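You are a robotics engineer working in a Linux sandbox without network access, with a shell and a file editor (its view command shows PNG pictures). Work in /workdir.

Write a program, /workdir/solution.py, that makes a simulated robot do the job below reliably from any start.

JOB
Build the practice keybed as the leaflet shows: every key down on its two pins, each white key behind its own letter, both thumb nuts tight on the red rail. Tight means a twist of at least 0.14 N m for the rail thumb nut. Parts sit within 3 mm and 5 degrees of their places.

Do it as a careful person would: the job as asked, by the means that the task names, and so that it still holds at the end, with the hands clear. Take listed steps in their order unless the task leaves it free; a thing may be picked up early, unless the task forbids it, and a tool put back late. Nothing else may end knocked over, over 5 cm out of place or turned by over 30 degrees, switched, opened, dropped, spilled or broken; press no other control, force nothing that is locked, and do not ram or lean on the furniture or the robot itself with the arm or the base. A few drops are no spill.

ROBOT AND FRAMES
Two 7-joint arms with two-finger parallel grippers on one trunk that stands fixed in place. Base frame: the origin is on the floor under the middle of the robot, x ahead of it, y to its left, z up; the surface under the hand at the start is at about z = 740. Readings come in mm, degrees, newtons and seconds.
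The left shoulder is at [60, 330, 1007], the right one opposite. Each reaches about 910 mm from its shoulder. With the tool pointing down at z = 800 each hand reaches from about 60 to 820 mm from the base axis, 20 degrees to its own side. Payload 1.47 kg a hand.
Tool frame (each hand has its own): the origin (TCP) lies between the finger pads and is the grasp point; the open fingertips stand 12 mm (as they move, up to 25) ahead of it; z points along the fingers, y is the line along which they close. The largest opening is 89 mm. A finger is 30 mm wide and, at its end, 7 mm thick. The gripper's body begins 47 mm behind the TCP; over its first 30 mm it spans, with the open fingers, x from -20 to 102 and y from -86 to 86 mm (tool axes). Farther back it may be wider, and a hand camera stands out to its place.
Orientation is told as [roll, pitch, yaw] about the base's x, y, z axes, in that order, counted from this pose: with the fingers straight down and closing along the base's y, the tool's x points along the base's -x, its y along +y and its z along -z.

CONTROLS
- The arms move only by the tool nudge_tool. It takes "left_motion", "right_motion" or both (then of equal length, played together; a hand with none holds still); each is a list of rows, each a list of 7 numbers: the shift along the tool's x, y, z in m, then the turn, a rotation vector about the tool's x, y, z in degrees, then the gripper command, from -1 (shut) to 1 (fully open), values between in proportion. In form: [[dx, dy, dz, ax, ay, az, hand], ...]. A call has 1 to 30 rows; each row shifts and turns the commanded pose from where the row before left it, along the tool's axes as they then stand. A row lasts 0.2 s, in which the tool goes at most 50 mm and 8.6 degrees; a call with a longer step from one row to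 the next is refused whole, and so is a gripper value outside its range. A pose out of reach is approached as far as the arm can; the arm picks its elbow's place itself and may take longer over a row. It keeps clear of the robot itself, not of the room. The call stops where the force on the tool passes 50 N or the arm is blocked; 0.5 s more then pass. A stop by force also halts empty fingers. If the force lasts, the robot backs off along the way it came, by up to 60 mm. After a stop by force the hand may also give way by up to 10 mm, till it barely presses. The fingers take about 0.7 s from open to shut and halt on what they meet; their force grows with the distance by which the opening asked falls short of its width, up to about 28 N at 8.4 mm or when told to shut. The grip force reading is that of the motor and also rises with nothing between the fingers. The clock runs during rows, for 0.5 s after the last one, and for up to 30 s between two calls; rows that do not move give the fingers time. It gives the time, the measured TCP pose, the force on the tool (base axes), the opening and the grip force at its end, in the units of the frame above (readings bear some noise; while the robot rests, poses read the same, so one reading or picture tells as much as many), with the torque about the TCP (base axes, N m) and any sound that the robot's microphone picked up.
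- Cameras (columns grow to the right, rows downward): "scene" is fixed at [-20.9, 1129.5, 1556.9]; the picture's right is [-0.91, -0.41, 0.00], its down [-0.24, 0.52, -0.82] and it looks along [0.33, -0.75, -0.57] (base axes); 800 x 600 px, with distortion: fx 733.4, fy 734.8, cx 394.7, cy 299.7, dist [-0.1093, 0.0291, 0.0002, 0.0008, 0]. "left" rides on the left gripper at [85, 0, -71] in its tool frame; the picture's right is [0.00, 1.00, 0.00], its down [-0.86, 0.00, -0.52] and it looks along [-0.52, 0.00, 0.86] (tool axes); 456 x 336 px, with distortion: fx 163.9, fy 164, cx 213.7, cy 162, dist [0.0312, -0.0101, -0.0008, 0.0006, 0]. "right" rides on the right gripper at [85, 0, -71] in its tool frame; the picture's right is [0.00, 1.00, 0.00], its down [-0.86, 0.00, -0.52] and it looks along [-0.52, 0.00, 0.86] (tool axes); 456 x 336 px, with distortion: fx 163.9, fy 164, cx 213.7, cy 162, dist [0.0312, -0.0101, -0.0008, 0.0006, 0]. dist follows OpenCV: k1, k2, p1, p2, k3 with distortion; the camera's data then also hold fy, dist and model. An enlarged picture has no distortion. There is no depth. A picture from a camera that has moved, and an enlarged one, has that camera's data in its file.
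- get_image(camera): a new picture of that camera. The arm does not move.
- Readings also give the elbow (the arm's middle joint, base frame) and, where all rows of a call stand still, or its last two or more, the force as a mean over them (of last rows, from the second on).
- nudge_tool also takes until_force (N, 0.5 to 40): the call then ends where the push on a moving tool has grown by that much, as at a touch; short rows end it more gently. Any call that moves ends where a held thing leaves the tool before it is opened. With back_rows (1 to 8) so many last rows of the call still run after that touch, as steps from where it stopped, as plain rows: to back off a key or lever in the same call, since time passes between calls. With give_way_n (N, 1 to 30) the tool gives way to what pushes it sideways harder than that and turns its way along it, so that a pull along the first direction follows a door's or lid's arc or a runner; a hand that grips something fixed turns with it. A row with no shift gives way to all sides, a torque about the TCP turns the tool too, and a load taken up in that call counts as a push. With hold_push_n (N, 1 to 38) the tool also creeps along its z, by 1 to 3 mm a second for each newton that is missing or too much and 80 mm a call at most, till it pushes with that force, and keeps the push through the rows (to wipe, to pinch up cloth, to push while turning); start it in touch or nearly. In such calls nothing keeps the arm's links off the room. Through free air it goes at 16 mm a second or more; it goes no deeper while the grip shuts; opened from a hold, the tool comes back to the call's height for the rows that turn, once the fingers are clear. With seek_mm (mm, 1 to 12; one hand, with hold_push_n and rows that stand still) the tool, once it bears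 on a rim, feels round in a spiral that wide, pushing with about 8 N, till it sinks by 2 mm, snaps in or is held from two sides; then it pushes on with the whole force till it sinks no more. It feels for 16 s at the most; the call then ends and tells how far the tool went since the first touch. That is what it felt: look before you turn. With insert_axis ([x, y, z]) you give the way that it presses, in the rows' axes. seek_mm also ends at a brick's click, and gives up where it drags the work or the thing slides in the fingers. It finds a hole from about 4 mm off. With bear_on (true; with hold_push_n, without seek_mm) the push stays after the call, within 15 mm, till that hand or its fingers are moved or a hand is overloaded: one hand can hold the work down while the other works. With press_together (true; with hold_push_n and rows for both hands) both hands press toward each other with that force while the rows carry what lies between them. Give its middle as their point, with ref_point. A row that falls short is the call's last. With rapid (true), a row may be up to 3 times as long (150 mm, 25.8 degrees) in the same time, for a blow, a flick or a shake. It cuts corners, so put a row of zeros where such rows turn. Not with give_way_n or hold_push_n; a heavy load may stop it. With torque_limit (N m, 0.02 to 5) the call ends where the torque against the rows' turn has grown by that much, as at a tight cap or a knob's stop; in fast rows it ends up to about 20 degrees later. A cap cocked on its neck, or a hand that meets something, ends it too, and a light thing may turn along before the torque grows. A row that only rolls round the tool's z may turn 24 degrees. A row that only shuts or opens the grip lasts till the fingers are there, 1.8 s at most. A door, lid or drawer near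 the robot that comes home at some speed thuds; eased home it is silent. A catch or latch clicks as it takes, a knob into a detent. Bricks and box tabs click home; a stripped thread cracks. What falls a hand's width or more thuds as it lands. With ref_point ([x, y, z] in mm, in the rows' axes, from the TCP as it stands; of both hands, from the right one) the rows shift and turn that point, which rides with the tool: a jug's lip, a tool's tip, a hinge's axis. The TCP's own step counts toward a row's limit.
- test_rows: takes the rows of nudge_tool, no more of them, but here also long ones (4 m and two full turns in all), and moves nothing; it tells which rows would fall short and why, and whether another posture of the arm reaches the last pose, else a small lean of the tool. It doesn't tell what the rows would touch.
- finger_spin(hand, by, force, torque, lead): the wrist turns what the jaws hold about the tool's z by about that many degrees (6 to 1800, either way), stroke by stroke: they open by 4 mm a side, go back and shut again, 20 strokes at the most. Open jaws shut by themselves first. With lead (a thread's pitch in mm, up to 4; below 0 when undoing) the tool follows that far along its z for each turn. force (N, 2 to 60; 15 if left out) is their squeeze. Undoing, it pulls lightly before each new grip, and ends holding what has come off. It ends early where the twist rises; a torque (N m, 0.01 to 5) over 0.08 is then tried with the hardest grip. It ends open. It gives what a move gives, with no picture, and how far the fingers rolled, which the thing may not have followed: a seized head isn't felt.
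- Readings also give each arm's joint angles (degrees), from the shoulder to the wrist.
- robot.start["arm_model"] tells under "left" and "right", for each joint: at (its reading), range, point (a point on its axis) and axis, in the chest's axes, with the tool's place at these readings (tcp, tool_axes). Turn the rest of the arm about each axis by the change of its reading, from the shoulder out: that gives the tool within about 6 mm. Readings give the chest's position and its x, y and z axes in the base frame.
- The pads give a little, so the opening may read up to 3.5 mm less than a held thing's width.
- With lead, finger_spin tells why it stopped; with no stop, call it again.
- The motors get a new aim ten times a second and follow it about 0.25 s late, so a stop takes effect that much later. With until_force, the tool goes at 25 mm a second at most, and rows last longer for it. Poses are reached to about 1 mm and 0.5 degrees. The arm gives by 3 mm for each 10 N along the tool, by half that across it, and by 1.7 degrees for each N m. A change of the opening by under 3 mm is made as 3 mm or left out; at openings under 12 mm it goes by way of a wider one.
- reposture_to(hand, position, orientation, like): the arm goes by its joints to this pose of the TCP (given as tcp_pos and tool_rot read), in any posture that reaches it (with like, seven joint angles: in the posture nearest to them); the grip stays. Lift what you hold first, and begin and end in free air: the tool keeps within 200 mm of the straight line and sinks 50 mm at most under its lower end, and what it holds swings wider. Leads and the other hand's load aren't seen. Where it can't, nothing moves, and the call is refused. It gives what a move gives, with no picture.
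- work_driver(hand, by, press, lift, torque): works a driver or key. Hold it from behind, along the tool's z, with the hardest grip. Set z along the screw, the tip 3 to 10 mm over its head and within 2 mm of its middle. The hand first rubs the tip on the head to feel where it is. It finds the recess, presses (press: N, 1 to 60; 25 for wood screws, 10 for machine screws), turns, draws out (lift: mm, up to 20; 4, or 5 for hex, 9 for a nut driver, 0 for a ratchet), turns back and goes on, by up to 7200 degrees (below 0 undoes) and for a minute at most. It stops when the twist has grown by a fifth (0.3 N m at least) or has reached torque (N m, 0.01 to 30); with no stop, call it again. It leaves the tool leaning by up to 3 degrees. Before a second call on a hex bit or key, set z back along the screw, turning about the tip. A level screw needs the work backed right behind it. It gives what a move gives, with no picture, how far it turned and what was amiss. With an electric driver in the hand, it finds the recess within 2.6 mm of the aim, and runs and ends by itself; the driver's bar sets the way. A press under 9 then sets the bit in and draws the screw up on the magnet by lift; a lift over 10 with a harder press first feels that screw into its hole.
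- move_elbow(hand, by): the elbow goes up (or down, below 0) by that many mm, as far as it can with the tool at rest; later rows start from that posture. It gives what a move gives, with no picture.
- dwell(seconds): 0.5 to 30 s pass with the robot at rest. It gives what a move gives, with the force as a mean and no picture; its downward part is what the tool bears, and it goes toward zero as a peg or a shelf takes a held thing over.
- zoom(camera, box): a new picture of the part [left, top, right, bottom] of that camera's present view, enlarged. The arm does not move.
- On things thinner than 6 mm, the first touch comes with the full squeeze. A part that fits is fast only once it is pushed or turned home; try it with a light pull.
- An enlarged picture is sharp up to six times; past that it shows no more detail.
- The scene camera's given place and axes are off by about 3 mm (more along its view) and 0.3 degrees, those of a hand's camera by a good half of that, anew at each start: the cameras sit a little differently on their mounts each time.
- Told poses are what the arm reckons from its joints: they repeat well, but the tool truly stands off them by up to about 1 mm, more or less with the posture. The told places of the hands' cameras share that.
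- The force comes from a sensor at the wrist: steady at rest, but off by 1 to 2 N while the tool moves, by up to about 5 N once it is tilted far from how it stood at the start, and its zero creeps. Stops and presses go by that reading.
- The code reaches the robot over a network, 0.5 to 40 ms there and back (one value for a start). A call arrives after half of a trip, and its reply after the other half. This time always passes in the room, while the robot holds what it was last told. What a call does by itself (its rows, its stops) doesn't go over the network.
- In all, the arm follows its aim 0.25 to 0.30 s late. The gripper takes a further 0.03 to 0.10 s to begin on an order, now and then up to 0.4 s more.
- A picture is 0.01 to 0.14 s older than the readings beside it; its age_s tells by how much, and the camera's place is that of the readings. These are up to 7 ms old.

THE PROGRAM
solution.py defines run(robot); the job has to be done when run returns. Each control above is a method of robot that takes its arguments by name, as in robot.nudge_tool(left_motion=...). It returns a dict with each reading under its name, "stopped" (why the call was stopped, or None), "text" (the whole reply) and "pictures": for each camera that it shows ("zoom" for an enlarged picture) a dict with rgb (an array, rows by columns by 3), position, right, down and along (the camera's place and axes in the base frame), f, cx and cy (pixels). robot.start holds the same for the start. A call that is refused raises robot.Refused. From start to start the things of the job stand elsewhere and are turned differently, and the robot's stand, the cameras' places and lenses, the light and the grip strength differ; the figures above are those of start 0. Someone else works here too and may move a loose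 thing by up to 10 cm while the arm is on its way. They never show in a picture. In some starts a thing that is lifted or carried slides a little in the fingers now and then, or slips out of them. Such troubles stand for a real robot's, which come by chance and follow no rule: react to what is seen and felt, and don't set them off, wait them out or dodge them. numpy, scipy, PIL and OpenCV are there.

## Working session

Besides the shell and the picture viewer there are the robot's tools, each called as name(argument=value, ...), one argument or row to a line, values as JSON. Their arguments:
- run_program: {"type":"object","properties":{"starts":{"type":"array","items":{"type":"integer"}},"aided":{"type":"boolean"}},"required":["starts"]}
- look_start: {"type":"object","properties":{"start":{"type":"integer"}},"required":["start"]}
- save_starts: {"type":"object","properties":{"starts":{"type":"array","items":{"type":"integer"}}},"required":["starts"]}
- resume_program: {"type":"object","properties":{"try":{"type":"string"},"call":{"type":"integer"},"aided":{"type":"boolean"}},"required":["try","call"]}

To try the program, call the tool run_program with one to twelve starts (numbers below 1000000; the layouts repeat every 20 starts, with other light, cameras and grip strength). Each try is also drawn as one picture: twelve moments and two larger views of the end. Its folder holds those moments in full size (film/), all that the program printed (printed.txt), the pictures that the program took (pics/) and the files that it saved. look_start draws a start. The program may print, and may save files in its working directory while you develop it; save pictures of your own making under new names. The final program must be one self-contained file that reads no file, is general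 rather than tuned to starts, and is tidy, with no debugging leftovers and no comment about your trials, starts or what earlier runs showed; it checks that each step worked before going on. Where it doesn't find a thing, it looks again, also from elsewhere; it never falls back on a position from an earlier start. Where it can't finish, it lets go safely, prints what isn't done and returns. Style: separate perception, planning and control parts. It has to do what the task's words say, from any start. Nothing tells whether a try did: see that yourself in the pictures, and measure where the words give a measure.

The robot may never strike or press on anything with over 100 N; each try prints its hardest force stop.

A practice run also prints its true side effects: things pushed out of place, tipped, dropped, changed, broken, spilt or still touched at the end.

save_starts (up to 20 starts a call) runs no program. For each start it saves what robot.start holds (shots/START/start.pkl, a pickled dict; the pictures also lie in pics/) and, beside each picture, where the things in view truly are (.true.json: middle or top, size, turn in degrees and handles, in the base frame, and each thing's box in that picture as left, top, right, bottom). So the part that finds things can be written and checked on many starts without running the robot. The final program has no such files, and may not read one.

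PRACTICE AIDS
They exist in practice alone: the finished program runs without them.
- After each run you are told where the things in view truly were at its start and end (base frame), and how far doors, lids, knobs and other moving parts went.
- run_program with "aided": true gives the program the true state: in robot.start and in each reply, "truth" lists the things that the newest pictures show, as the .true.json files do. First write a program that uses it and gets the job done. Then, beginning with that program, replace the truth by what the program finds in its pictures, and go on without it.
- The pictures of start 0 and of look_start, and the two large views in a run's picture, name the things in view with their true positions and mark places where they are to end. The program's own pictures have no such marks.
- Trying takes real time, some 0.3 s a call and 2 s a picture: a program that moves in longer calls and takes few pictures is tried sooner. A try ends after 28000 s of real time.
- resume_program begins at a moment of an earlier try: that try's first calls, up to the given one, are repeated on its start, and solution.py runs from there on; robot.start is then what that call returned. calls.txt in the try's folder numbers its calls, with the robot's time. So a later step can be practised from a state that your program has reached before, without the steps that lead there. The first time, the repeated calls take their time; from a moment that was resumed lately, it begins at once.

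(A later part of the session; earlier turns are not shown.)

```bash
cd /workdir && ls && ls src dev && wc -l src/* && awk 'length>110 {print FILENAME": "FNR": "length}' src/*.py && cat dev/mk.sh
```

```text
dev
log.txt
pics
runs
shots
solution.py
src
start0
dev:
ba.py
base.py
colstat.py
debug.py
e1.py
e2.py
gather.py
geo.py
lib.py
mk.sh
mont.py
resid.py
rv.py
x_back.py
x_drop.py
x_elbow.py
x_nut.py
x_nut2.py
x_slip.py
x_track.py
x_undo.py

src:
10_geometry.py
20_parts.py
30_perception.py
40_planning.py
50_control.py
60_job.py
  126 src/10_geometry.py
  345 src/20_parts.py
  638 src/30_perception.py
  312 src/40_planning.py
  149 src/50_control.py
  408 src/60_job.py
 1978 total
src/40_planning.py: 266: 111
#!/bin/bash
# mk.sh [DONE [STOP [extra]]] : development build;  mk.sh final : the plain program
cd /workdir
if [ "$1" = final ]; then cat src/[1-6]*.py > solution.py; else
( cat src/[1-6]*.py; echo "DONE, STOP = ${1:-0}, ${2:-99}"; cat dev/debug.py; [ -n "$3" ] && cat "$3" ) > solution.py; fi
python3 -c "import sys; sys.dont_write_bytecode=True; import solution"
```

```bash
cd /workdir && cat src/10_geometry.py src/20_parts.py
```

```text
"""Builds the practice keybed: white keys, sharps, cheek blocks, red rail and thumb nuts.

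Lengths are in mm and angles in degrees. Poses are 4x4 matrices. A part's own axes have x along
its length (toward the rear of the keybed), z up and the origin in the middle of its underside.
A hand's axes have the origin at the TCP, z back along the fingers and the camera on the -x side.
"""
from dataclasses import dataclass
from itertools import pairwise, product

import cv2
import numpy as np
from scipy.ndimage import maximum_filter1d, minimum_filter1d
from scipy.spatial import Delaunay
from scipy.spatial.transform import Rotation


# ======================================================================================
# Geometry
# ======================================================================================

def pose(x=0.0, y=0.0, z=0.0, yaw=0.0, pitch=0.0, roll=0.0):
    matrix = np.eye(4)
    matrix[:3, :3] = Rotation.from_euler("xyz", [roll, pitch, yaw], degrees=True).as_matrix()
    matrix[:3, 3] = x, y, z
    return matrix


def inverse(matrix):
    return np.linalg.inv(matrix)


def carry(matrix, points):
    return np.asarray(points, float) @ matrix[:3, :3].T + matrix[:3, 3]


def shifted(matrix, x=0.0, y=0.0, z=0.0):
    """The same pose, moved along the base's axes."""
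    return pose(x, y, z) @ matrix


def at_height(matrix, z):
    return shifted(matrix, z=z - matrix[2, 3])


def heading(matrix):
    return np.degrees(np.arctan2(matrix[1, 0], matrix[0, 0]))


def tilt(matrix):
    return np.degrees(np.arccos(np.clip(matrix[2, 2], -1, 1)))


def levelled(matrix):
    return pose(*matrix[:3, 3], yaw=heading(matrix))


def twist_pose(twist):
    """The pose for a shift and a rotation vector."""
    matrix = np.eye(4)
    matrix[:3, :3] = Rotation.from_rotvec(twist[3:], degrees=True).as_matrix()
    matrix[:3, 3] = twist[:3]
    return matrix


def twist_between(first, second):
    """The shift and rotation vector, in the first pose's axes, that lead to the second."""
    step = inverse(first) @ second
    return np.r_[step[:3, 3], Rotation.from_matrix(step[:3, :3]).as_rotvec(degrees=True)]


def distance(first, second):
    return np.linalg.norm(first[:3, 3] - second[:3, 3])


def angle(first, second):
    return np.linalg.norm(twist_between(first, second)[3:])


def unit(vectors):
    return vectors / np.maximum(np.linalg.norm(vectors, axis=-1, keepdims=True), 1e-9)


class Solid:
    """A union of boxes, each with a pose and half its size."""

    def __init__(self, poses=(), halves=()):
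        self.poses = np.reshape(poses, (-1, 4, 4))
        self.halves = np.reshape(halves, (-1, 3))

    @classmethod
    def box(cls, x, y, z):
        bounds = np.array([x, y, z], float)
        return cls([pose(*bounds.mean(axis=1))], [np.ptp(bounds, axis=1) / 2])

    def __add__(self, other):
        return Solid(np.r_[self.poses, other.poses], np.r_[self.halves, other.halves])

    def placed(self, matrix):
        return Solid(matrix @ self.poses, self.halves)

    def _local(self, points):
        return (points[None] - self.poses[:, None, :3, 3]) @ self.poses[:, :3, :3]

    def points(self, step=np.inf):
        """The boxes' corners, and points that fill them this far apart."""
        grids = [list(product(*(np.linspace(-h, h, int(2 * h / step) + 2) for h in half)))
                 for half in self.halves]
        return np.vstack([carry(matrix, grid) for matrix, grid in zip(self.poses, grids)])

    def gaps(self, points):
        """The distance of each point from the solid; below zero if it is inside."""
        beyond = np.abs(self._local(points)) - self.halves[:, None]
        gaps = np.linalg.norm(np.maximum(beyond, 0), axis=2) + np.minimum(beyond.max(axis=2), 0)
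        return gaps.min(axis=0, initial=np.inf)

    def gap(self, points):
        return self.gaps(points).min(initial=np.inf)

    def hides(self, eye, points):
        """Which of the points cannot be seen from the eye."""
        start = self._local(eye[None])
        ray = self._local(points) - start + 1e-9
        half = self.halves[:, None] - 0.2
        near, far = (-half - start) / ray, (half - start) / ray
        enter, leave = np.minimum(near, far).max(axis=2), np.maximum(near, far).min(axis=2)
        return ((enter < leave) & (enter < 1) & (leave > 0)).any(axis=0)


# ======================================================================================
# The things: their shapes, and their seats as the leaflet shows them
# ======================================================================================

# Paints: a stretch of chroma (log red/green, log green/blue), its width, and log lightness.
PAINTS = {
    "ivory": ((0.02, 0.04), (0.08, 0.21), 0.075, (4.55, 9.0)),
    "wood": ((0.12, 0.32), (0.25, 0.60), 0.07, (3.5, 9.0)),
    "black": ((0.04, 0.12), (0.19, 0.24), 0.075, (0.0, 4.85)),
    "brown": ((0.24, 0.24), (0.43, 0.52), 0.07, (0.0, 4.95)),
    "brass": ((0.10, 0.60), (0.50, 1.60), 0.17, (3.6, 9.0)),
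    "red": ((0.62, 0.16), (1.35, 0.31), 0.16, (0.0, 9.0)),
    "orange": ((0.42, 0.58), (0.67, 1.25), 0.14, (3.8, 9.0)),
    "yellow": ((0.13, 0.75), (0.22, 1.80), 0.13, (3.9, 9.0)),
    "green": ((-0.22, 0.45), (-0.75, 0.90), 0.15, (0.0, 9.0)),
    "teal": ((-0.38, 0.14), (-1.00, 0.16), 0.15, (0.0, 9.0)),
    "blue": ((-0.07, -0.24), (-0.35, -0.75), 0.14, (0.0, 9.0)),
    "purple": ((0.32, -0.22), (0.68, -0.60), 0.15, (0.0, 9.0)),
    "rubber": ((0.00, 0.00), (0.01, 0.01), 0.40, (0.0, 3.9)),
}
PAINT_NAMES = [*PAINTS, "hole"]
MAT_CHROMA = np.array([-0.05, 0.0])


class Shape:
    """Marks along the borders of a thing's faces, and the solid that it fills.

    A mark holds its point, the border's direction, the face's normal and the way across the face.
    """

    def __init__(self, marks=(), paints=(), solid=None):
        self.marks = np.reshape(marks, (-1, 4, 3))
        self.paints = np.array(paints, int)
        self.solid = solid or Solid()

    def __add__(self, other):
        return Shape(np.r_[self.marks, other.marks], np.r_[self.paints, other.paints],
                     self.solid + other.solid)

    def without(self, x, z=None):
        """The shape without the marks of the borders that run across it at this place."""
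        point = self.marks[:, 0]
        kept = ~np.isclose(point[:, 0], x)
        if z is not None:
            kept |= ~np.isclose(point[:, 2], z)
        return Shape(self.marks[kept], self.paints[kept], self.solid)

    def placed(self, matrix):
        marks = self.marks @ matrix[:3, :3].T
        marks[:, 0] += matrix[:3, 3]
        return Shape(marks, self.paints, self.solid.placed(matrix))


def face(corners, paint):
    """A flat face; its corners run anticlockwise as seen from outside."""
    starts = np.array(corners, float)
    sides = np.roll(starts, -1, axis=0) - starts
    normal = unit(np.cross(starts, sides).sum(axis=0))
    marks = []
    for start, side in zip(starts, sides):
        length = np.linalg.norm(side)
        if length < 1.5:
            continue
        along = side / length
        inward = np.cross(normal, along)
        count = int(2.4 * np.sqrt(length))
        for point in start + np.outer(np.linspace(0, 1, count + 2)[1:-1], side):
            share = (point - starts) @ along / (sides @ along + 1e-9)
            across = (starts + share[:, None] * sides - point) @ inward
            depth = across[(share >= 0) & (share <= 1) & (across > 0.1)].min()
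            marks.append([point, along, normal, inward * depth])
    return Shape(marks, [PAINT_NAMES.index(paint)] * len(marks))


def spokes(radius):
    turns = np.linspace(0, 2 * np.pi, max(12, int(radius * 2.5)), endpoint=False)
    return np.c_[np.cos(turns), np.sin(turns), 0 * turns]


def disc(centre, radius, paint, band=None, facing=1):
    """A round face that looks up or down; its paint reaches in from the rim by the band."""
    outward = spokes(radius)
    normal = np.tile([0.0, 0.0, facing], (len(outward), 1))
    marks = [centre + radius * outward, np.cross(normal, outward), normal,
             -outward * (band or 2 * radius)]
    return Shape(np.stack(marks, axis=1), [PAINT_NAMES.index(paint)] * len(outward))


def hoop(radius, border, other, paint):
    """One border of a round wall that reaches from that height to the other."""
    outward = spokes(radius)
    across = np.tile([0.0, 0.0, other - border], (len(outward), 1))
    marks = [radius * outward + (0, 0, border), np.cross(unit(across), outward), outward, across]
    return Shape(np.stack(marks, axis=1), [PAINT_NAMES.index(paint)] * len(outward))


def cylinder(radius, z):
    plank = Solid.box(np.array([-0.92, 0.92]) * radius, np.array([-0.38, 0.38]) * radius, z)
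    return Shape(solid=sum((plank.placed(pose(yaw=22.5 + 45 * i)) for i in range(4)), Solid()))


def rectangle(x, y):
    return [(x[0], y[0]), (x[1], y[0]), (x[1], y[1]), (x[0], y[1])]


def lid(outline, z, paint):
    return face([(*corner, z) for corner in outline], paint)


def walls(outline, z, paint):
    ends = zip(outline, outline[1:] + outline[:1])
    return sum((face([(*a, z[0]), (*b, z[0]), (*b, z[1]), (*a, z[1])], paint)
                for a, b in ends if np.hypot(a[0] - b[0], a[1] - b[1]) > 1.5), Shape())


def filled(x, y, z):
    return Shape(solid=Solid.box(x, y, z))


def cuboid(x, y, z, paint):
    outline = rectangle(x, y)
    return (lid(outline, z[1], paint) + walls(outline, z, paint) + lid(outline[::-1], z[0], paint)
            + filled(x, y, z))


def pin_slot(x, y):
    outline = rectangle((x - 3.3, x + 3.3), (y - 2.15, y + 2.15))
    return lid(outline, KEY_HEIGHT, "hole") + lid(outline[::-1], 0, "hole")


def bores(spacing, radius, height):
    return sum((disc((x, 0, z), radius, "hole", facing=1 if z else -1)
                for x in (-spacing, spacing) for z in (0, height)), Shape())


KEY_PITCH, KEY_GAP, KEY_HEIGHT = 23.5, 1.2, 18.0
BOARD_REAR, BOARD_TOP, FELT_TOP, KEY_SEAT = 84.0, 17.0, 23.0, 24.0
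FRONT_PIN_TOP, REAR_PIN_TOP, STUD_TOP = 33.5, 48.0, 73.0
STUD_X, STUD_Y = 68.5, 108.5
FELT_X = -39.5, 2.6, STUD_X
BLOCK_HEIGHT, RAIL_HEIGHT, NUT_HEIGHT = 34.0, 12.0, 14.0
THREAD_PITCH, THREAD_LENGTH = 1.0, 6.0
FINGERTIP, FINGER_BREADTH, FULL_OPENING = 25.0, 31.0, 88.8
NOTES = [("low C", "red"), ("D", "orange"), ("E", "yellow"), ("F", "green"),
         ("G", "teal"), ("A", "blue"), ("B", "purple"), ("high C", "red")]
# The thirteen tails: five share the width of C to E, seven that of F to B, and high C has its own.
TAIL_BORDERS = KEY_PITCH * np.r_[np.linspace(4, 1, 6), np.linspace(1, -3, 8)[1:], -4]
WHITE_TAILS, SHARP_TAILS = (0, 2, 4, 5, 7, 9, 11, 12), (1, 3, 6, 8, 10)


def note_y(index):
    return (3.5 - index) * KEY_PITCH


def tail_span(index):
    return TAIL_BORDERS[index + 1] + KEY_GAP / 2, TAIL_BORDERS[index] - KEY_GAP / 2


def white_key_shape(tail, colour):
    head, (right, left), z = (KEY_PITCH - KEY_GAP) / 2, tail, (0, KEY_HEIGHT)

    def outline(end):
        right_notch = [(-24, -head), (-24, right)] if right > 1 - head else []
        left_notch = [(-24, left), (-24, head)] if left < head - 1 else []
        return [(-70, -head), *right_notch, (end, right), (end, left), *left_notch, (-70, head)]

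    veneer = (lid(outline(42), z[1], "ivory")
              + walls(outline(42), (z[1] - 2.2, z[1]), "ivory").without(-70).without(42)
              + walls(rectangle((-70, -68), (-head, head)), z, "ivory").without(-68))
    return (veneer + lid(rectangle((42, 70), tail), z[1], "wood")
            + walls(outline(70), z, "wood").without(-70)
            + lid(outline(70)[::-1], 0, "wood") + pin_slot(58, np.mean(tail))
            + disc((-56, 0, z[1]), 8.5, colour, band=4) + disc((-39, 0, z[1]), 3.45, colour)
            + filled((-70, -24), (-head, head), z) + filled((-25, 70), tail, z))


def sharp_shape():
    width, z, top = (-6.1, 6.1), (0, KEY_HEIGHT), 28.7
    base = rectangle((-46, 46), width)
    foot = [(*corner, z[1]) for corner in rectangle((-45, 18), (-5.9, 5.9))]
    crown = [(*corner, top) for corner in rectangle((-41.3, 17.8), (-5.7, 5.7))]
    cap = sum((face([foot[i - 1], foot[i], crown[i], crown[i - 1]], "black") for i in range(4)),
              face(crown, "black"))
    return (cap.without(-41.3) + walls(base, z, "wood").without(-46, z[1])
            + lid(rectangle((18, 46), width), z[1], "wood")
            + lid(base[::-1], 0, "wood") + pin_slot(34.1, 0)
            + filled((-46, 46), width, z) + filled((-41.3, 17.8), (-5.7, 5.7), (17, top)))


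def nut_shape():
    """A knurled wheel on a short boss."""
    wheel, boss, under, top = 11.4, 7.5, 4.0, NUT_HEIGHT
    return (disc((0, 0, top), wheel, "brass", band=8) + disc((0, 0, top), 3.35, "hole")
            + disc((0, 0, under), wheel, "brass", band=4, facing=-1)
            + disc((0, 0, 0), boss, "brass", band=4, facing=-1) + disc((0, 0, 0), 3.35, "hole", facing=-1)
            + hoop(wheel, top, under, "brass") + hoop(wheel, under, top, "brass")
            + hoop(boss, 0, under, "brass") + cylinder(wheel, (under, top)) + cylinder(boss, (0, under)))


def frame_shape():
    board = rectangle((-83.3, 83.3), (-123.4, 123.4))
    shape = lid(board, BOARD_TOP, "wood") + filled((-BOARD_REAR, BOARD_REAR), (-124, 124), (0, BOARD_TOP))
    shape += lid(rectangle((-82, -62), (-94, 94)), BOARD_TOP + 0.4, "ivory")
    for index, (_, colour) in enumerate(NOTES):
        shape += disc((-72, note_y(index), BOARD_TOP + 0.4), 8.55, colour, band=4)
    for x, half in zip(FELT_X, (9.8, 9.7, 10.2)):
        span = (x - half, x + half), (-93.8, 93.8)
        shape += lid(rectangle(*span), FELT_TOP, "red") + filled(*span, (0, FELT_TOP))
    for y in (-STUD_Y, STUD_Y):
        shape += filled((STUD_X - 3, STUD_X + 3), (y - 3, y + 3), (0, STUD_TOP))
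    return shape


def pins_solid():
    tails = [np.mean(tail_span(slot)) for slot in range(len(TAIL_BORDERS) - 1)]
    pins = ([(FELT_X[0], note_y(index), FRONT_PIN_TOP) for index in range(len(NOTES))]
            + [(FELT_X[1], tails[slot], FRONT_PIN_TOP) for slot in SHARP_TAILS]
            + [(FELT_X[2], y, REAR_PIN_TOP) for y in tails])
    return sum((Solid.box((x - 1.6, x + 1.6), (y - 1.6, y + 1.6), (FELT_TOP, top))
                for x, y, top in pins), Solid())


def leaflet_shape():
    sheet = face([(0, 210, 0), (0, -210, 0), (0, -210, 297), (0, 210, 297)], "ivory")
    return (sheet + filled((0, 30), (-210, 210), (0, 297))).placed(pose(z=2, pitch=27))


@dataclass(eq=False)
class Hold:
    """A grip on a part."""
    place: np.ndarray    # the hand's pose in the part's axes
    width: float         # between the fingers
    slack: float = 4.0   # by how much they may close farther


@dataclass(eq=False)
class Kind:
    """A kind of part, and where the fingers hold it to seat it."""
    name: str
    shape: Shape
    grip_x: float
    depth: float         # how far the fingertips reach down from the top
    period: float = 360  # the turn about its upright after which it looks the same
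    count: int = 1
    rolls: tuple = (0, 30, 90, 180, 270, 330)    # the ways in which it may come to lie

    def __post_init__(self):
        self.points = self.shape.solid.points(step=5)
        self.length = np.ptp(self.points[:, 0])

    def resting(self, roll):
        """Its pose when it lies at this roll, on and about the origin."""
        _, y, z = carry(pose(roll=roll), self.points).T
        return pose(0, -(y.max() + y.min()) / 2, -z.min(), roll=roll)

    def hold(self, roll=0, x=None, yaw=0, shallow=False):
        """A grip from above while it lies at this roll; a shallow one needs less room beside it."""
        x, rest = self.grip_x if x is None else x, self.resting(roll)
        points = carry(rest, self.points)
        _, y, z = points[np.abs(points[:, 0] - x) < FINGER_BREADTH / 2].T
        tips = max(z.max() - min(self.depth, 7.5 if shallow else np.inf), 2.5)
        y = y[z > tips]
        hand = pose(x, (y.max() + y.min()) / 2, tips + FINGERTIP, yaw=yaw)
        return Hold(inverse(rest) @ hand, np.ptp(y))

    def is_even(self, roll, x):
        """Whether a grip at x stays the same if it lands a little farther either way."""
        first, second = (self.hold(roll, x + error) for error in (-4, 4))
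        return abs(first.width - second.width) < 2 and distance(first.place, second.place) < 8.5

    def alike(self, place):
        """The poses that cannot be told from this one."""
        return [place @ pose(yaw=yaw) for yaw in range(0, 360, max(self.period, 45))]


@dataclass(eq=False)
class Step:
    """One part of the build, with its seat in the frame's axes."""
    name: str
    kind: Kind
    seat: np.ndarray
    lead: float          # how far above the seat the part meets its first pin or stud
    floor: float         # the height on the frame down to which there is room for the fingertips


SHARP = Kind("sharp", sharp_shape(), -4, 14.0, count=5)
BLOCK = Kind("cheek block", cuboid((-69.7, 69.7), (-12.8, 12.8), (0, BLOCK_HEIGHT), "brown")
             + bores(58, 3.9, BLOCK_HEIGHT), 0, 12.0, period=180, count=2, rolls=(0, 30, 90))
RAIL = Kind("rail", cuboid((-120.8, 120.8), (-10.0, 10.0), (0, RAIL_HEIGHT), "red")
            + bores(STUD_Y, 3.6, RAIL_HEIGHT), -15, 9.5, period=180, rolls=(0, 30, 90))
NUT = Kind("thumb nut", nut_shape(), 0, 10.5, period=15, count=2, rolls=(0, 46, 90, 180))
FRAME, PINS, LEAFLET = frame_shape(), pins_solid(), leaflet_shape()


def build_steps():
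    steps, key_lead, key_top = [], REAR_PIN_TOP - KEY_SEAT, KEY_SEAT + KEY_HEIGHT
    for index, ((note, colour), slot) in enumerate(zip(NOTES, WHITE_TAILS)):
        shape = white_key_shape(np.array(tail_span(slot)) - note_y(index), colour)
        # A key whose tail abuts the one before is held by its top: a finger lands on that one.
        depth, floor = (7.0, key_top - 1) if slot - 1 in WHITE_TAILS else (13.0, FRONT_PIN_TOP + 1.8)
        steps.append(Step(f"{note} key", Kind(f"{note} key", shape, -4, depth),
                          pose(10.5, note_y(index), KEY_SEAT), key_lead, floor))
    steps += [Step(f"{note} sharp", SHARP, pose(34.5, np.mean(tail_span(slot)), KEY_SEAT),
                   key_lead, key_top + 1) for note, slot in zip("CDFGA", SHARP_TAILS)]
    sides = (("left", STUD_Y), ("right", -STUD_Y))
    rail_z, nut_z = BOARD_TOP + BLOCK_HEIGHT, BOARD_TOP + BLOCK_HEIGHT + RAIL_HEIGHT
    steps += [Step(f"{side} cheek block", BLOCK, pose(10.5, y, BOARD_TOP),
                   STUD_TOP - BOARD_TOP, key_top + 2) for side, y in sides]
    steps.append(Step("rail", RAIL, pose(STUD_X, 0, rail_z, yaw=90), STUD_TOP - rail_z, rail_z + 2.2))
    steps += [Step(f"{side} thumb nut", NUT, pose(STUD_X, y, nut_z), STUD_TOP - nut_z,
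                   nut_z + THREAD_LENGTH + 2) for side, y in sides]
    return steps


STEPS = build_steps()
KINDS = list(dict.fromkeys(step.kind for step in STEPS))


def open_fingers_shape():
    """The pads and the near flanks of the fully open fingers, in the hand's axes."""
    x, y = FINGER_BREADTH / 2, FULL_OPENING / 2
    left = (face([(-x, y, -11), (x, y, -11), (x, y, 23), (-x, y, 23)], "rubber")
            + face([(-x, y + 6.6, -9.5), (-x, y, -9.5), (-x, y, 1), (-x, y + 6.6, 1)], "rubber"))
    mirrored = left.marks * (1, -1, 1) * np.array([[1], [-1], [1], [1]])
    return left + Shape(mirrored, left.paints)


def gripper_solid(opening):
    """The fingers, their links, the gripper's body and the wrist, in the hand's axes."""
    inner = opening / 2
    finger = (Solid.box((-16, 16), (inner, inner + 7), (-FINGERTIP, 16))
              + Solid.box((-16, 16), (inner + 7, inner + 13.5), (-16, 16))
              + Solid.box((-18, 18), (inner + 2, inner + 22), (14, 32))
              + Solid.box((-18, 18), (inner + 4, 52 + 0.75 * inner), (32, 50)))
    return (finger + finger.placed(pose(yaw=180))
            + Solid.box((-27, 27), (-52, 52), (47, 150))
            + Solid.box((27, 56), (-25, 25), (82, 120))
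            + Solid.box((-50, 50), (-50, 50), (150, 280)))


def hand_solid(opening):
    """The gripper with its camera."""
    return Solid.box((-112, -27), (-25, 25), (73, 110)) + gripper_solid(opening)
```

```bash
cd /workdir && cat src/40_planning.py src/50_control.py
```

```text
# ======================================================================================
# Planning
# ======================================================================================

SIDES = {"left": 1, "right": -1}
SHOULDER_X, SHOULDER_Y, REACH = 60.0, 330.0, 705.0
LOOK_GAP, HOVER_GAP, TRAVEL_GAP, LEAFLET_GAP = 34.0, 5.0, 9.0, 10.0
GIVER_X, TAKER_X = 32.0, -28.0    # where along a part the two hands hold it when it is handed over


def wrap(degrees):
    return (degrees + 180) % 360 - 180


def from_shoulder(side, place):
    """The distance and the bearing of a pose from that arm's shoulder."""
    x, y = place[0, 3] - SHOULDER_X, place[1, 3] - SIDES[side] * SHOULDER_Y
    return np.hypot(x, y), np.degrees(np.arctan2(y, x))


def wound_yaw(side, place, winding=120.0):
    """The hand's yaw counted through full turns; a wrist winds outward from -45 to 315 degrees."""
    middle = from_shoulder(side, place)[1] + SIDES[side] * winding
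    return middle + wrap(heading(place) - middle)


def strain(side, place):
    """A cost for poses near the end of the arm's reach or of the wrist's turn."""
    reach, bearing = from_shoulder(side, place)
    winding = SIDES[side] * (wound_yaw(side, place) - bearing)
    if reach > REACH or winding < -50:
        return np.inf
    return max(0, reach - 620) / 15 + max(0, -25 - winding) / 3


def effort(side, first, second):
    """About the seconds that a hand needs from one pose to another."""
    return distance(first, second) / 230 + abs(wound_yaw(side, second) - wound_yaw(side, first)) / 40


def parking(side):
    return pose(300, 450 * SIDES[side], 1080, yaw=25 * SIDES[side])


def stations(scene):
    """Hand poses from which the bench can be searched: first the three that cover the mat."""
    x, y = (460, 130) if scene.frame is None else scene.frame[:2, 3]
    offsets = [(-60, 0, 240), (-50, 280, 330), (-50, -280, 330), (150, 0, 230), (-110, 300, 230),
               (-110, -300, 230), (40, 400, 300), (40, -400, 300), (-60, 560, 330), (-60, -560, 330),
               (-160, 0, 330)]
    return [pose(x + dx, y + dy, scene.level + dz) for dx, dy, dz in offsets]


def station_over(scene, place, height):
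    """A station that shows a place; at the rear of the frame, it brings the camera over the rail."""
    behind = scene.behind(place)
    ahead = 66 - behind if behind > -35 else (160 - height) / 2
    return pose(place[0, 3] + ahead, place[1, 3], scene.level + height)


def second_station(scene, place, eye):
    """A close station that sees a place from another side than the eye does, so that its height shows."""
    aside = (place[1, 3] - eye[1]) * 210 / (eye[2] - scene.level)
    return shifted(station_over(scene, place, 140), y=np.copysign(max(0, 60 - abs(aside)), aside))


def aimed(side, station):
    """The station, drawn within the arm's easy reach and turned within its wrist's range."""
    reach, bearing = from_shoulder(side, station)
    shoulder = np.array([SHOULDER_X, SIDES[side] * SHOULDER_Y])
    x, y = shoulder + (station[:2, 3] - shoulder) * np.clip(reach, 260, 620) / reach
    return pose(x, y, station[2, 3], yaw=SIDES[side] * max(0, SIDES[side] * bearing - 28))


def legs(start, end, turn):
    """Waypoints from start to end that turn about the vertical by that much, a quarter at a time."""
    count = int(abs(turn) // 90) + 1
    path = []
    for share in np.arange(1, count) / count:
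        path.append(pose(yaw=share * turn) @ start)
        path[-1][:3, 3] = (1 - share) * start[:3, 3] + share * end[:3, 3]
    return path + [end]


def subdivide(start, end, stride, turn):
    """Poses from start to end, both included, at most that far apart."""
    twist = twist_between(start, end)
    count = int(max(np.linalg.norm(twist[:3]) / stride, np.linalg.norm(twist[3:]) / turn)) + 1
    return [start @ twist_pose(twist * i / count) for i in range(count + 1)]


@dataclass(eq=False)
class Load:
    """A part in a hand."""
    kind: Kind
    place: np.ndarray    # the part's pose in the hand's axes
    width: float

    @property
    def solid(self):
        return self.kind.shape.solid.placed(self.place)


@dataclass(eq=False)
class Pick:
    """Which hand takes which part, and how."""
    side: str
    item: Item
    hold: Hold
    seat: np.ndarray = None   # in the frame's axes, if the part goes straight there
    onward: Hold = None       # the other hand's grip, if the part is handed over to be turned up
    lean: float = None        # of the hand when it lets go, if the part is left to settle by itself
    opening: float = 0.0

    @property
    def grip(self):
        return self.item.place @ self.hold.place

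    @property
    def load(self):
        return Load(self.item.kind, inverse(self.hold.place), self.hold.width)


def best_first(ranked):
    return [choice for cost, choice in sorted(ranked, key=lambda pair: pair[0]) if cost < np.inf]


def handover(side, load):
    """The other hand's grip that turns a held part a quarter toward upright, or None."""
    kind = load.kind
    roll = Item(kind, inverse(pose(yaw=heading(load.place))) @ load.place, 0).roll
    for turned in (roll + 90, roll - 90):
        hold = kind.hold(turned % 360, TAKER_X, heading(load.place), shallow=True)
        leans = (load.place @ hold.place)[1, 2]
        if leans * SIDES[side] < -0.5 and (roll == 180 or turned % kind.period == 0):
            return hold
    return None


class Planner:
    """Chooses hands, grips and ways that keep clear of what the scene holds."""

    def __init__(self, scene):
        self.scene = scene

    def raised(self, place, body):
        """The pose, lifted until the body is above everything on the mat."""
        standing = self.scene.standing()
        top = standing.points()[:, 2].max() if len(standing.poses) else self.scene.level + STUD_TOP
        lowest = carry(place, body.points())[:, 2].min()
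        return shifted(place, z=max(0, top + TRAVEL_GAP - lowest))

    def drawn_in(self, side, body):
        """A pose over the mat and near the shoulder, where the arm can swing its elbow either way."""
        return self.raised(pose(380, 150 * SIDES[side], self.scene.level + 110), body)

    def route(self, side, start, goal, body, yaw=None):
        """Waypoints up, across and down that pass the leaflet, or None."""
        turn = wound_yaw(side, goal) - (wound_yaw(side, start) if yaw is None else yaw)
        up, over = self.raised(start, body), self.raised(goal, body)
        front = np.inf if self.scene.frame is None else self.scene.frame[0, 3] - 40
        up_front, over_front = (shifted(p, x=min(0, front - p[0, 3])) for p in (up, over))
        up_high, over_high = (at_height(p, max(p[2, 3], self.scene.level + 345)) for p in (up, over))
        points = body.points(step=25)
        for before, after in (([up], [over]), ([up, up_front], [over]), ([up], [over_front, over]),
                              ([up, up_front], [over_front, over]), ([up_high], [over_high, over])):
            path = before + legs(before[-1], after[0], turn) + after[1:]
            gaps = [self.scene.leaflet.gap(carry(place, points))
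                    for a, b in pairwise(path) for place in subdivide(a, b, 25, 12)]
            if min(gaps) >= min(LEAFLET_GAP, gaps[0] - 1):
                return path + [goal]
        return None

    def clearance(self, place, opening, without=None):
        """The room round the hand at this pose."""
        hand, standing = hand_solid(opening).placed(place), self.scene.standing(without)
        return min(hand.gap(standing.points(step=7)), self.scene.leaflet.gap(hand.points(step=25)) - 5)

    def set_opening(self, pick):
        """Opens the fingers as widely as there is room for; False if there is none."""
        ground = carry(pick.item.place, pick.item.kind.points)[:, 2].min()
        for play in (18, 12, 7, 4):
            pick.opening = pick.hold.width + play
            lowest = carry(pick.grip, hand_solid(pick.opening).points())[:, 2].min()
            if lowest > ground and self.clearance(pick.grip, pick.opening, pick.item) > 0.5:
                return True
        return False

    def hover(self, step, seat):
        """The part's pose just above its pins."""
        return self.scene.frame @ pose(z=step.lead + HOVER_GAP) @ seat

    def descent(self, step, load, hand):
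        """How far the hand may go down: till its load is seated, or its fingers have no more room."""
        above = inverse(self.scene.frame) @ hand
        tips = carry(above, gripper_solid(load.width).points())[:, 2].min()
        return min(self.scene.height(step, hand @ load.place) + 1, tips - step.floor)

    def direct_picks(self, step, places):
        """The picks that lead straight to the step's seat, the best first."""
        kind, ranked = step.kind, []
        upright = [item for item in self.scene.next_items(kind)
                   if item.roll == 0 and not self.scene.stud_step(item)]
        for side, item, turn, seat, shallow in product(
                SIDES, upright, kind.alike(pose()), kind.alike(step.seat), (False, True)):
            hold = kind.hold(shallow=shallow)
            pick = Pick(side, item, Hold(turn @ hold.place, hold.width), seat @ inverse(turn))
            target = self.scene.frame @ seat @ hold.place
            if abs(heading(seat)) < 100:
                cost = (effort(side, places[side], pick.grip) + 2 * effort(side, pick.grip, target)
                        + strain(side, pick.grip) + strain(side, target) + abs(heading(seat)) / 15
                        + 20 * max(0, 0.8 - item.trust) + 15 * shallow)
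                ranked.append((cost, pick))
        return best_first(ranked)

    def relay_picks(self, items):
        """The picks by which one of the parts can be laid down elsewhere or turned up, the best first."""
        ranked = []
        for side, item, x, shallow in product(SIDES, items, range(-72, 73, 8), (False, True)):
            kind = item.kind
            span = 0 if self.scene.stud_step(item) else kind.length / 2 - 2
            if abs(x) > span or not kind.is_even(item.roll, x):
                continue
            holds = [kind.hold(item.roll, x, yaw, shallow) for yaw in (0, 180)]
            if kind is NUT and item.roll % 180 == 0:
                holds = [Hold(turn @ holds[0].place, holds[0].width) for turn in kind.alike(pose())]
            for hold in holds:
                pick = Pick(side, item, hold)
                if item.roll and x >= GIVER_X:
                    pick.onward = handover(side, pick.load)
                cost = (effort(side, parking(side), pick.grip) + strain(side, pick.grip)
                        + abs(heading(hold.place)) / 60 + (x / 18) ** 2 + 20 * (1 - item.trust)
                        + 3 * shallow - 40 * (pick.onward is not None))
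                ranked.append((cost, pick))
        return best_first(ranked)

    def tipping_picks(self, items):
        """The picks that take a fallen nut by its rim, at the corner of the fingertips that will dip."""
        ranked = []
        for side, item in product(SIDES, items):
            fallen, axis = tilt(item.place), item.place[:3, 2]
            if item.kind is not NUT or fallen < 30:
                continue
            x, y, z = carry(item.place, (0, 0, NUT_HEIGHT - 5))
            tips = max(z - 5, carry(item.place, NUT.points)[:, 2].min() + 2)
            for yaw in range(0, 360, 30) if fallen > 150 else [np.degrees(np.arctan2(-axis[1], -axis[0]))]:
                grip = pose(x, y, tips + FINGERTIP, yaw=yaw) @ pose(x=-7)
                pick = Pick(side, item, Hold(inverse(item.place) @ grip, NUT.length), lean=min(fallen, 72))
                ranked.append((effort(side, parking(side), grip) + strain(side, grip), pick))
        return best_first(ranked)

    def fetching_picks(self, items):
        """The picks that get a nut out of a tight place, whichever way it lies there."""
        ranked = []
        nuts = [item for item in items if item.kind is NUT and not self.scene.stud_step(item)]
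        for side, item, yaw, offset, depth in product(
                SIDES, nuts, range(0, 360, 30), (0, -6, 6, -12, 12), (6, 2)):
            points = carry(item.place, NUT.points)
            x, y, z = carry(item.place, (0, 0, NUT_HEIGHT - 5))
            tips = max(z - depth, points[:, 2].min() + 2)
            grip = pose(x, y, tips + FINGERTIP, yaw=heading(self.scene.frame) + yaw) @ pose(x=offset)
            width = 2 * np.abs(carry(inverse(grip), points)[:, 1]).max()
            pick = Pick(side, item, Hold(inverse(item.place) @ grip, width, slack=width - 8), lean=0.0)
            ranked.append((effort(side, parking(side), grip) + strain(side, grip) + abs(offset) - depth, pick))
        return best_first(ranked)

    def free_places(self, length):
        """Places on the mat, along or across the frame, where there is room for something that long."""
        cell, frame = 4, levelled(self.scene.frame)
        standing = self.scene.standing() + self.scene.leaflet
        grid = np.stack(np.meshgrid(range(-200, 160, cell), range(-440, 440, cell), 8, indexing="ij"), -1)
        room = np.array([standing.gaps(row) * (self.scene.mat.find_simplex(row[:, :2]) >= 0)
                         for row in carry(frame, grid[:, :, 0])])
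        for axis, yaw in enumerate((0, 90)):
            lane = minimum_filter1d(room, max(1, int((length - 20) / cell)), axis)
            while lane.max() > 21:
                i, j = np.unravel_index(lane.argmax(), lane.shape)
                place = frame @ pose(*grid[i, j, 0, :2], yaw=yaw)
                yield from (place @ pose(y=y) for y in ((0,) if lane[i, j] > 35 else (0, -3, 3)))
                cv2.circle(lane, (int(j), int(i)), 15, 0, -1)

    def tippings(self, side, load, lean):
        """Poses just over the mat, and well inside it, for a leaning hand; the best first."""
        body, ranked = hand_solid(load.width) + load.solid, []
        low = pose(x=-50, z=3 - carry(pose(pitch=lean), body.points())[:, 2].min(), pitch=lean)
        for spot, turn in product(self.free_places(200), (0, 180)):
            hand = spot @ pose(yaw=turn) @ low
            wrist = hand @ pose(z=230)
            if strain(side, hand) < np.inf and self.clearance(hand, load.width + 20) > 10:
                ranked.append((abs(from_shoulder(side, wrist)[0] - 380) / 3
                               + distance(hand, self.scene.frame @ pose(y=230 * SIDES[side])), hand))
        return best_first(ranked)

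    def set_downs(self, side, load, step):
        """Poses on the mat for a held part, the best for its step first."""
        kind, seat, ranked = load.kind, self.scene.seat(step), []
        roll = Item(kind, load.place, 0).roll
        rest, hold = kind.resting(roll), kind.hold(roll, shallow=True)
        for spot, turn in product(self.free_places(kind.length), (0, 180)):
            lying = spot @ pose(yaw=turn)
            hand = lying @ rest @ inverse(load.place)
            onward = min(strain(other, grip) + strain(other, seat) + effort(other, grip, seat)
                         for other in SIDES for grip in kind.alike(lying))
            cost = strain(side, hand) + effort(side, parking(side), hand) / 2 + min(onward, 60)
            if cost < np.inf:
                room = min(self.clearance(hand, load.width + 8),
                           self.clearance(lying @ rest @ hold.place, hold.width + 8))
                if room > 0.5:
                    ranked.append((cost + 2 * max(0, 8 - room), lying @ rest))
        return best_first(ranked)


# ======================================================================================
# Control
# ======================================================================================

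class Mishap(Exception):
    """Something did not go as planned; the step may be tried again."""


class Hand:
    """One arm with its gripper and its camera. Paths are lists of poses in the base frame."""

    TO_TOOL = np.array([-0.001, 0.001, -0.001, -1, 1, -1])
    POSTURE = [70, -35, -40, 122, -22, 84, -139]
    SPINS = 16

    def __init__(self, robot, side):
        self.robot, self.side, self.camera = robot, side, Camera(robot, side)
        self.asked, self.load = FULL_OPENING, None
        self._note(robot.start)

    def _note(self, reply):
        self.place = pose(*reply[f"{self.side}_tcp_pos"], *reply[f"{self.side}_tool_rot"][::-1])
        self.opening = reply[f"{self.side}_gripper_width"]
        self.joints = reply[f"{self.side}_joint angles"]

    @property
    def yaw(self):
        return wound_yaw(self.side, self.place, self.joints[6] + 160)

    @property
    def body(self):
        """The solid of the hand and its load, in the hand's axes."""
        return hand_solid(self.opening) + (self.load.solid if self.load else Solid())

    @property
    def burden(self):
        """The solid of its load, in the base frame."""
        return self.load.solid.placed(self.place) if self.load else Solid()

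    def view(self, window, zoom):
        return self.camera.view(window, zoom, gripper_solid(self.opening).placed(self.place))

    def _rows(self, path, stride, turn, pause):
        twists = []
        for start, end in pairwise([self.place, *path]):
            if distance(start, end) > 0.02 or angle(start, end) > 0.02:
                twists += [twist_between(a, b) for a, b in pairwise(subdivide(start, end, stride, turn))]
                twists += [np.zeros(6)] * pause
        grip = 2 * self.asked / FULL_OPENING - 1
        return [[*map(float, twist * self.TO_TOOL), grip] for twist in twists + [np.zeros(6)]]

    def can_follow(self, path):
        rows = self._rows(path, 1000, 100, pause=0)[:30]
        try:
            return "fall short" not in self.robot.test_rows(**{f"{self.side}_motion": rows})["text"]
        except self.robot.Refused:
            return False

    def _play(self, rows, **options):
        """Plays the rows; gives why they were stopped, or None."""
        stopped = None
        while rows and not stopped:
            reply = self.robot.nudge_tool(**{f"{self.side}_motion": rows[:30]}, **options)
            self._note(reply)
            rows, stopped = rows[30:], reply["stopped"]
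            if self.load and self.opening < self.load.width - 5:
                self.load = None
                raise Mishap("the part slipped out of the fingers")
        return stopped

    def move(self, *path, stride=46.0, pause=1):
        stopped = self._play(self._rows(path, stride, 8.0, pause))
        if stopped or distance(self.place, path[-1]) > 5:
            raise Mishap(f"the {self.side} hand did not get there: {stopped or 'it fell short'}")

    def settle(self, goal):
        """Repeats small corrections, against the play of the joints, till the load is plumb over the goal."""
        corners = self.load.solid.points()
        for tolerance in np.linspace(0.4, 0.8, 10):
            aside = (carry(goal, corners) - carry(self.place, corners))[:, :2]
            if np.linalg.norm(aside, axis=1).max() < tolerance:
                return
            self.move(self.place @ twist_pose(0.6 * twist_between(self.place, goal)), pause=0)

    def probe(self, goal, force=5.0, stride=2.5):
        """Goes gently toward the goal until it touches; gives the distance that is left."""
        touched = self._play(self._rows([goal], stride, 1.0, pause=0), until_force=force)
        return distance(self.place, goal) if touched else 0.0

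    def lift(self, by):
        """Goes straight up, slowly at first."""
        self.move(*(shifted(self.place, z=z) for z in (3, 8, 16, by)), pause=0)

    def set_fingers(self, opening):
        self.asked = float(np.clip(opening, 0, FULL_OPENING))
        self._play(self._rows([], 1, 1, pause=0))

    def grasp(self, load, slack=4.0):
        self.set_fingers(0)
        if not load.width - slack <= self.opening <= load.width + 4:
            self.set_fingers(max(self.opening, load.width) + 8)
            raise Mishap(f"the fingers did not close on the {load.kind.name}")
        self.load, load.width = load, min(load.width, self.opening + 2)

    def release(self, play=5.0):
        width, self.load = self.load.width, None
        self.set_fingers(width + play)

    def take_working_posture(self):
        """Brings an arm that starts with its elbow the other way round into the usual posture."""
        if self.joints[0] < 0 or self.joints[6] > 0:
            home = parking(self.side)
            self._note(self.robot.reposture_to(
                hand=self.side, position=home[:3, 3].tolist(),
                orientation=[0, 0, float(heading(home))], like=self.POSTURE))

    def _spin(self, direction, torque):
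        """Turns a nut along its thread for a while; gives the turns, and whether the torque was reached."""
        self.load = None
        reply = self.robot.finger_spin(hand=self.side, by=1200 * direction, lead=THREAD_PITCH * direction,
                                       torque=torque)
        self._note(reply)
        self.asked = self.opening
        return abs(reply["fingers rolled"]) / 360, "torque asked for" in (reply["stopped"] or "")

    def tighten(self, torque):
        """Spins the held nut down and lets go; False unless it runs its whole thread and gets tight."""
        lowest, run = self.place[2, 3] - THREAD_LENGTH + 2, 0.0
        for _ in range(self.SPINS):
            turns, tight = self._spin(1, torque)
            run += turns * THREAD_PITCH
            if tight or run > 2.5 * THREAD_LENGTH:
                break
            self.move(at_height(self.place, max(self.place[2, 3], lowest)))
        return tight and run > THREAD_LENGTH - 1.5

    def unscrew(self, torque):
        """Spins the held nut up its stud until it comes off in the fingers."""
        load, highest, run = self.load, self.place[2, 3] + THREAD_LENGTH - 2, 0.0
        for _ in range(self.SPINS):
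            run += self._spin(-1, torque)[0] * THREAD_PITCH
            still_held = self.opening < load.width + 4
            if not still_held:
                self.move(at_height(self.place, min(self.place[2, 3], highest)))
            if still_held or run > THREAD_LENGTH + 2:
                return self.grasp(load)
        raise Mishap(f"the {load.kind.name} does not come off its stud")
```

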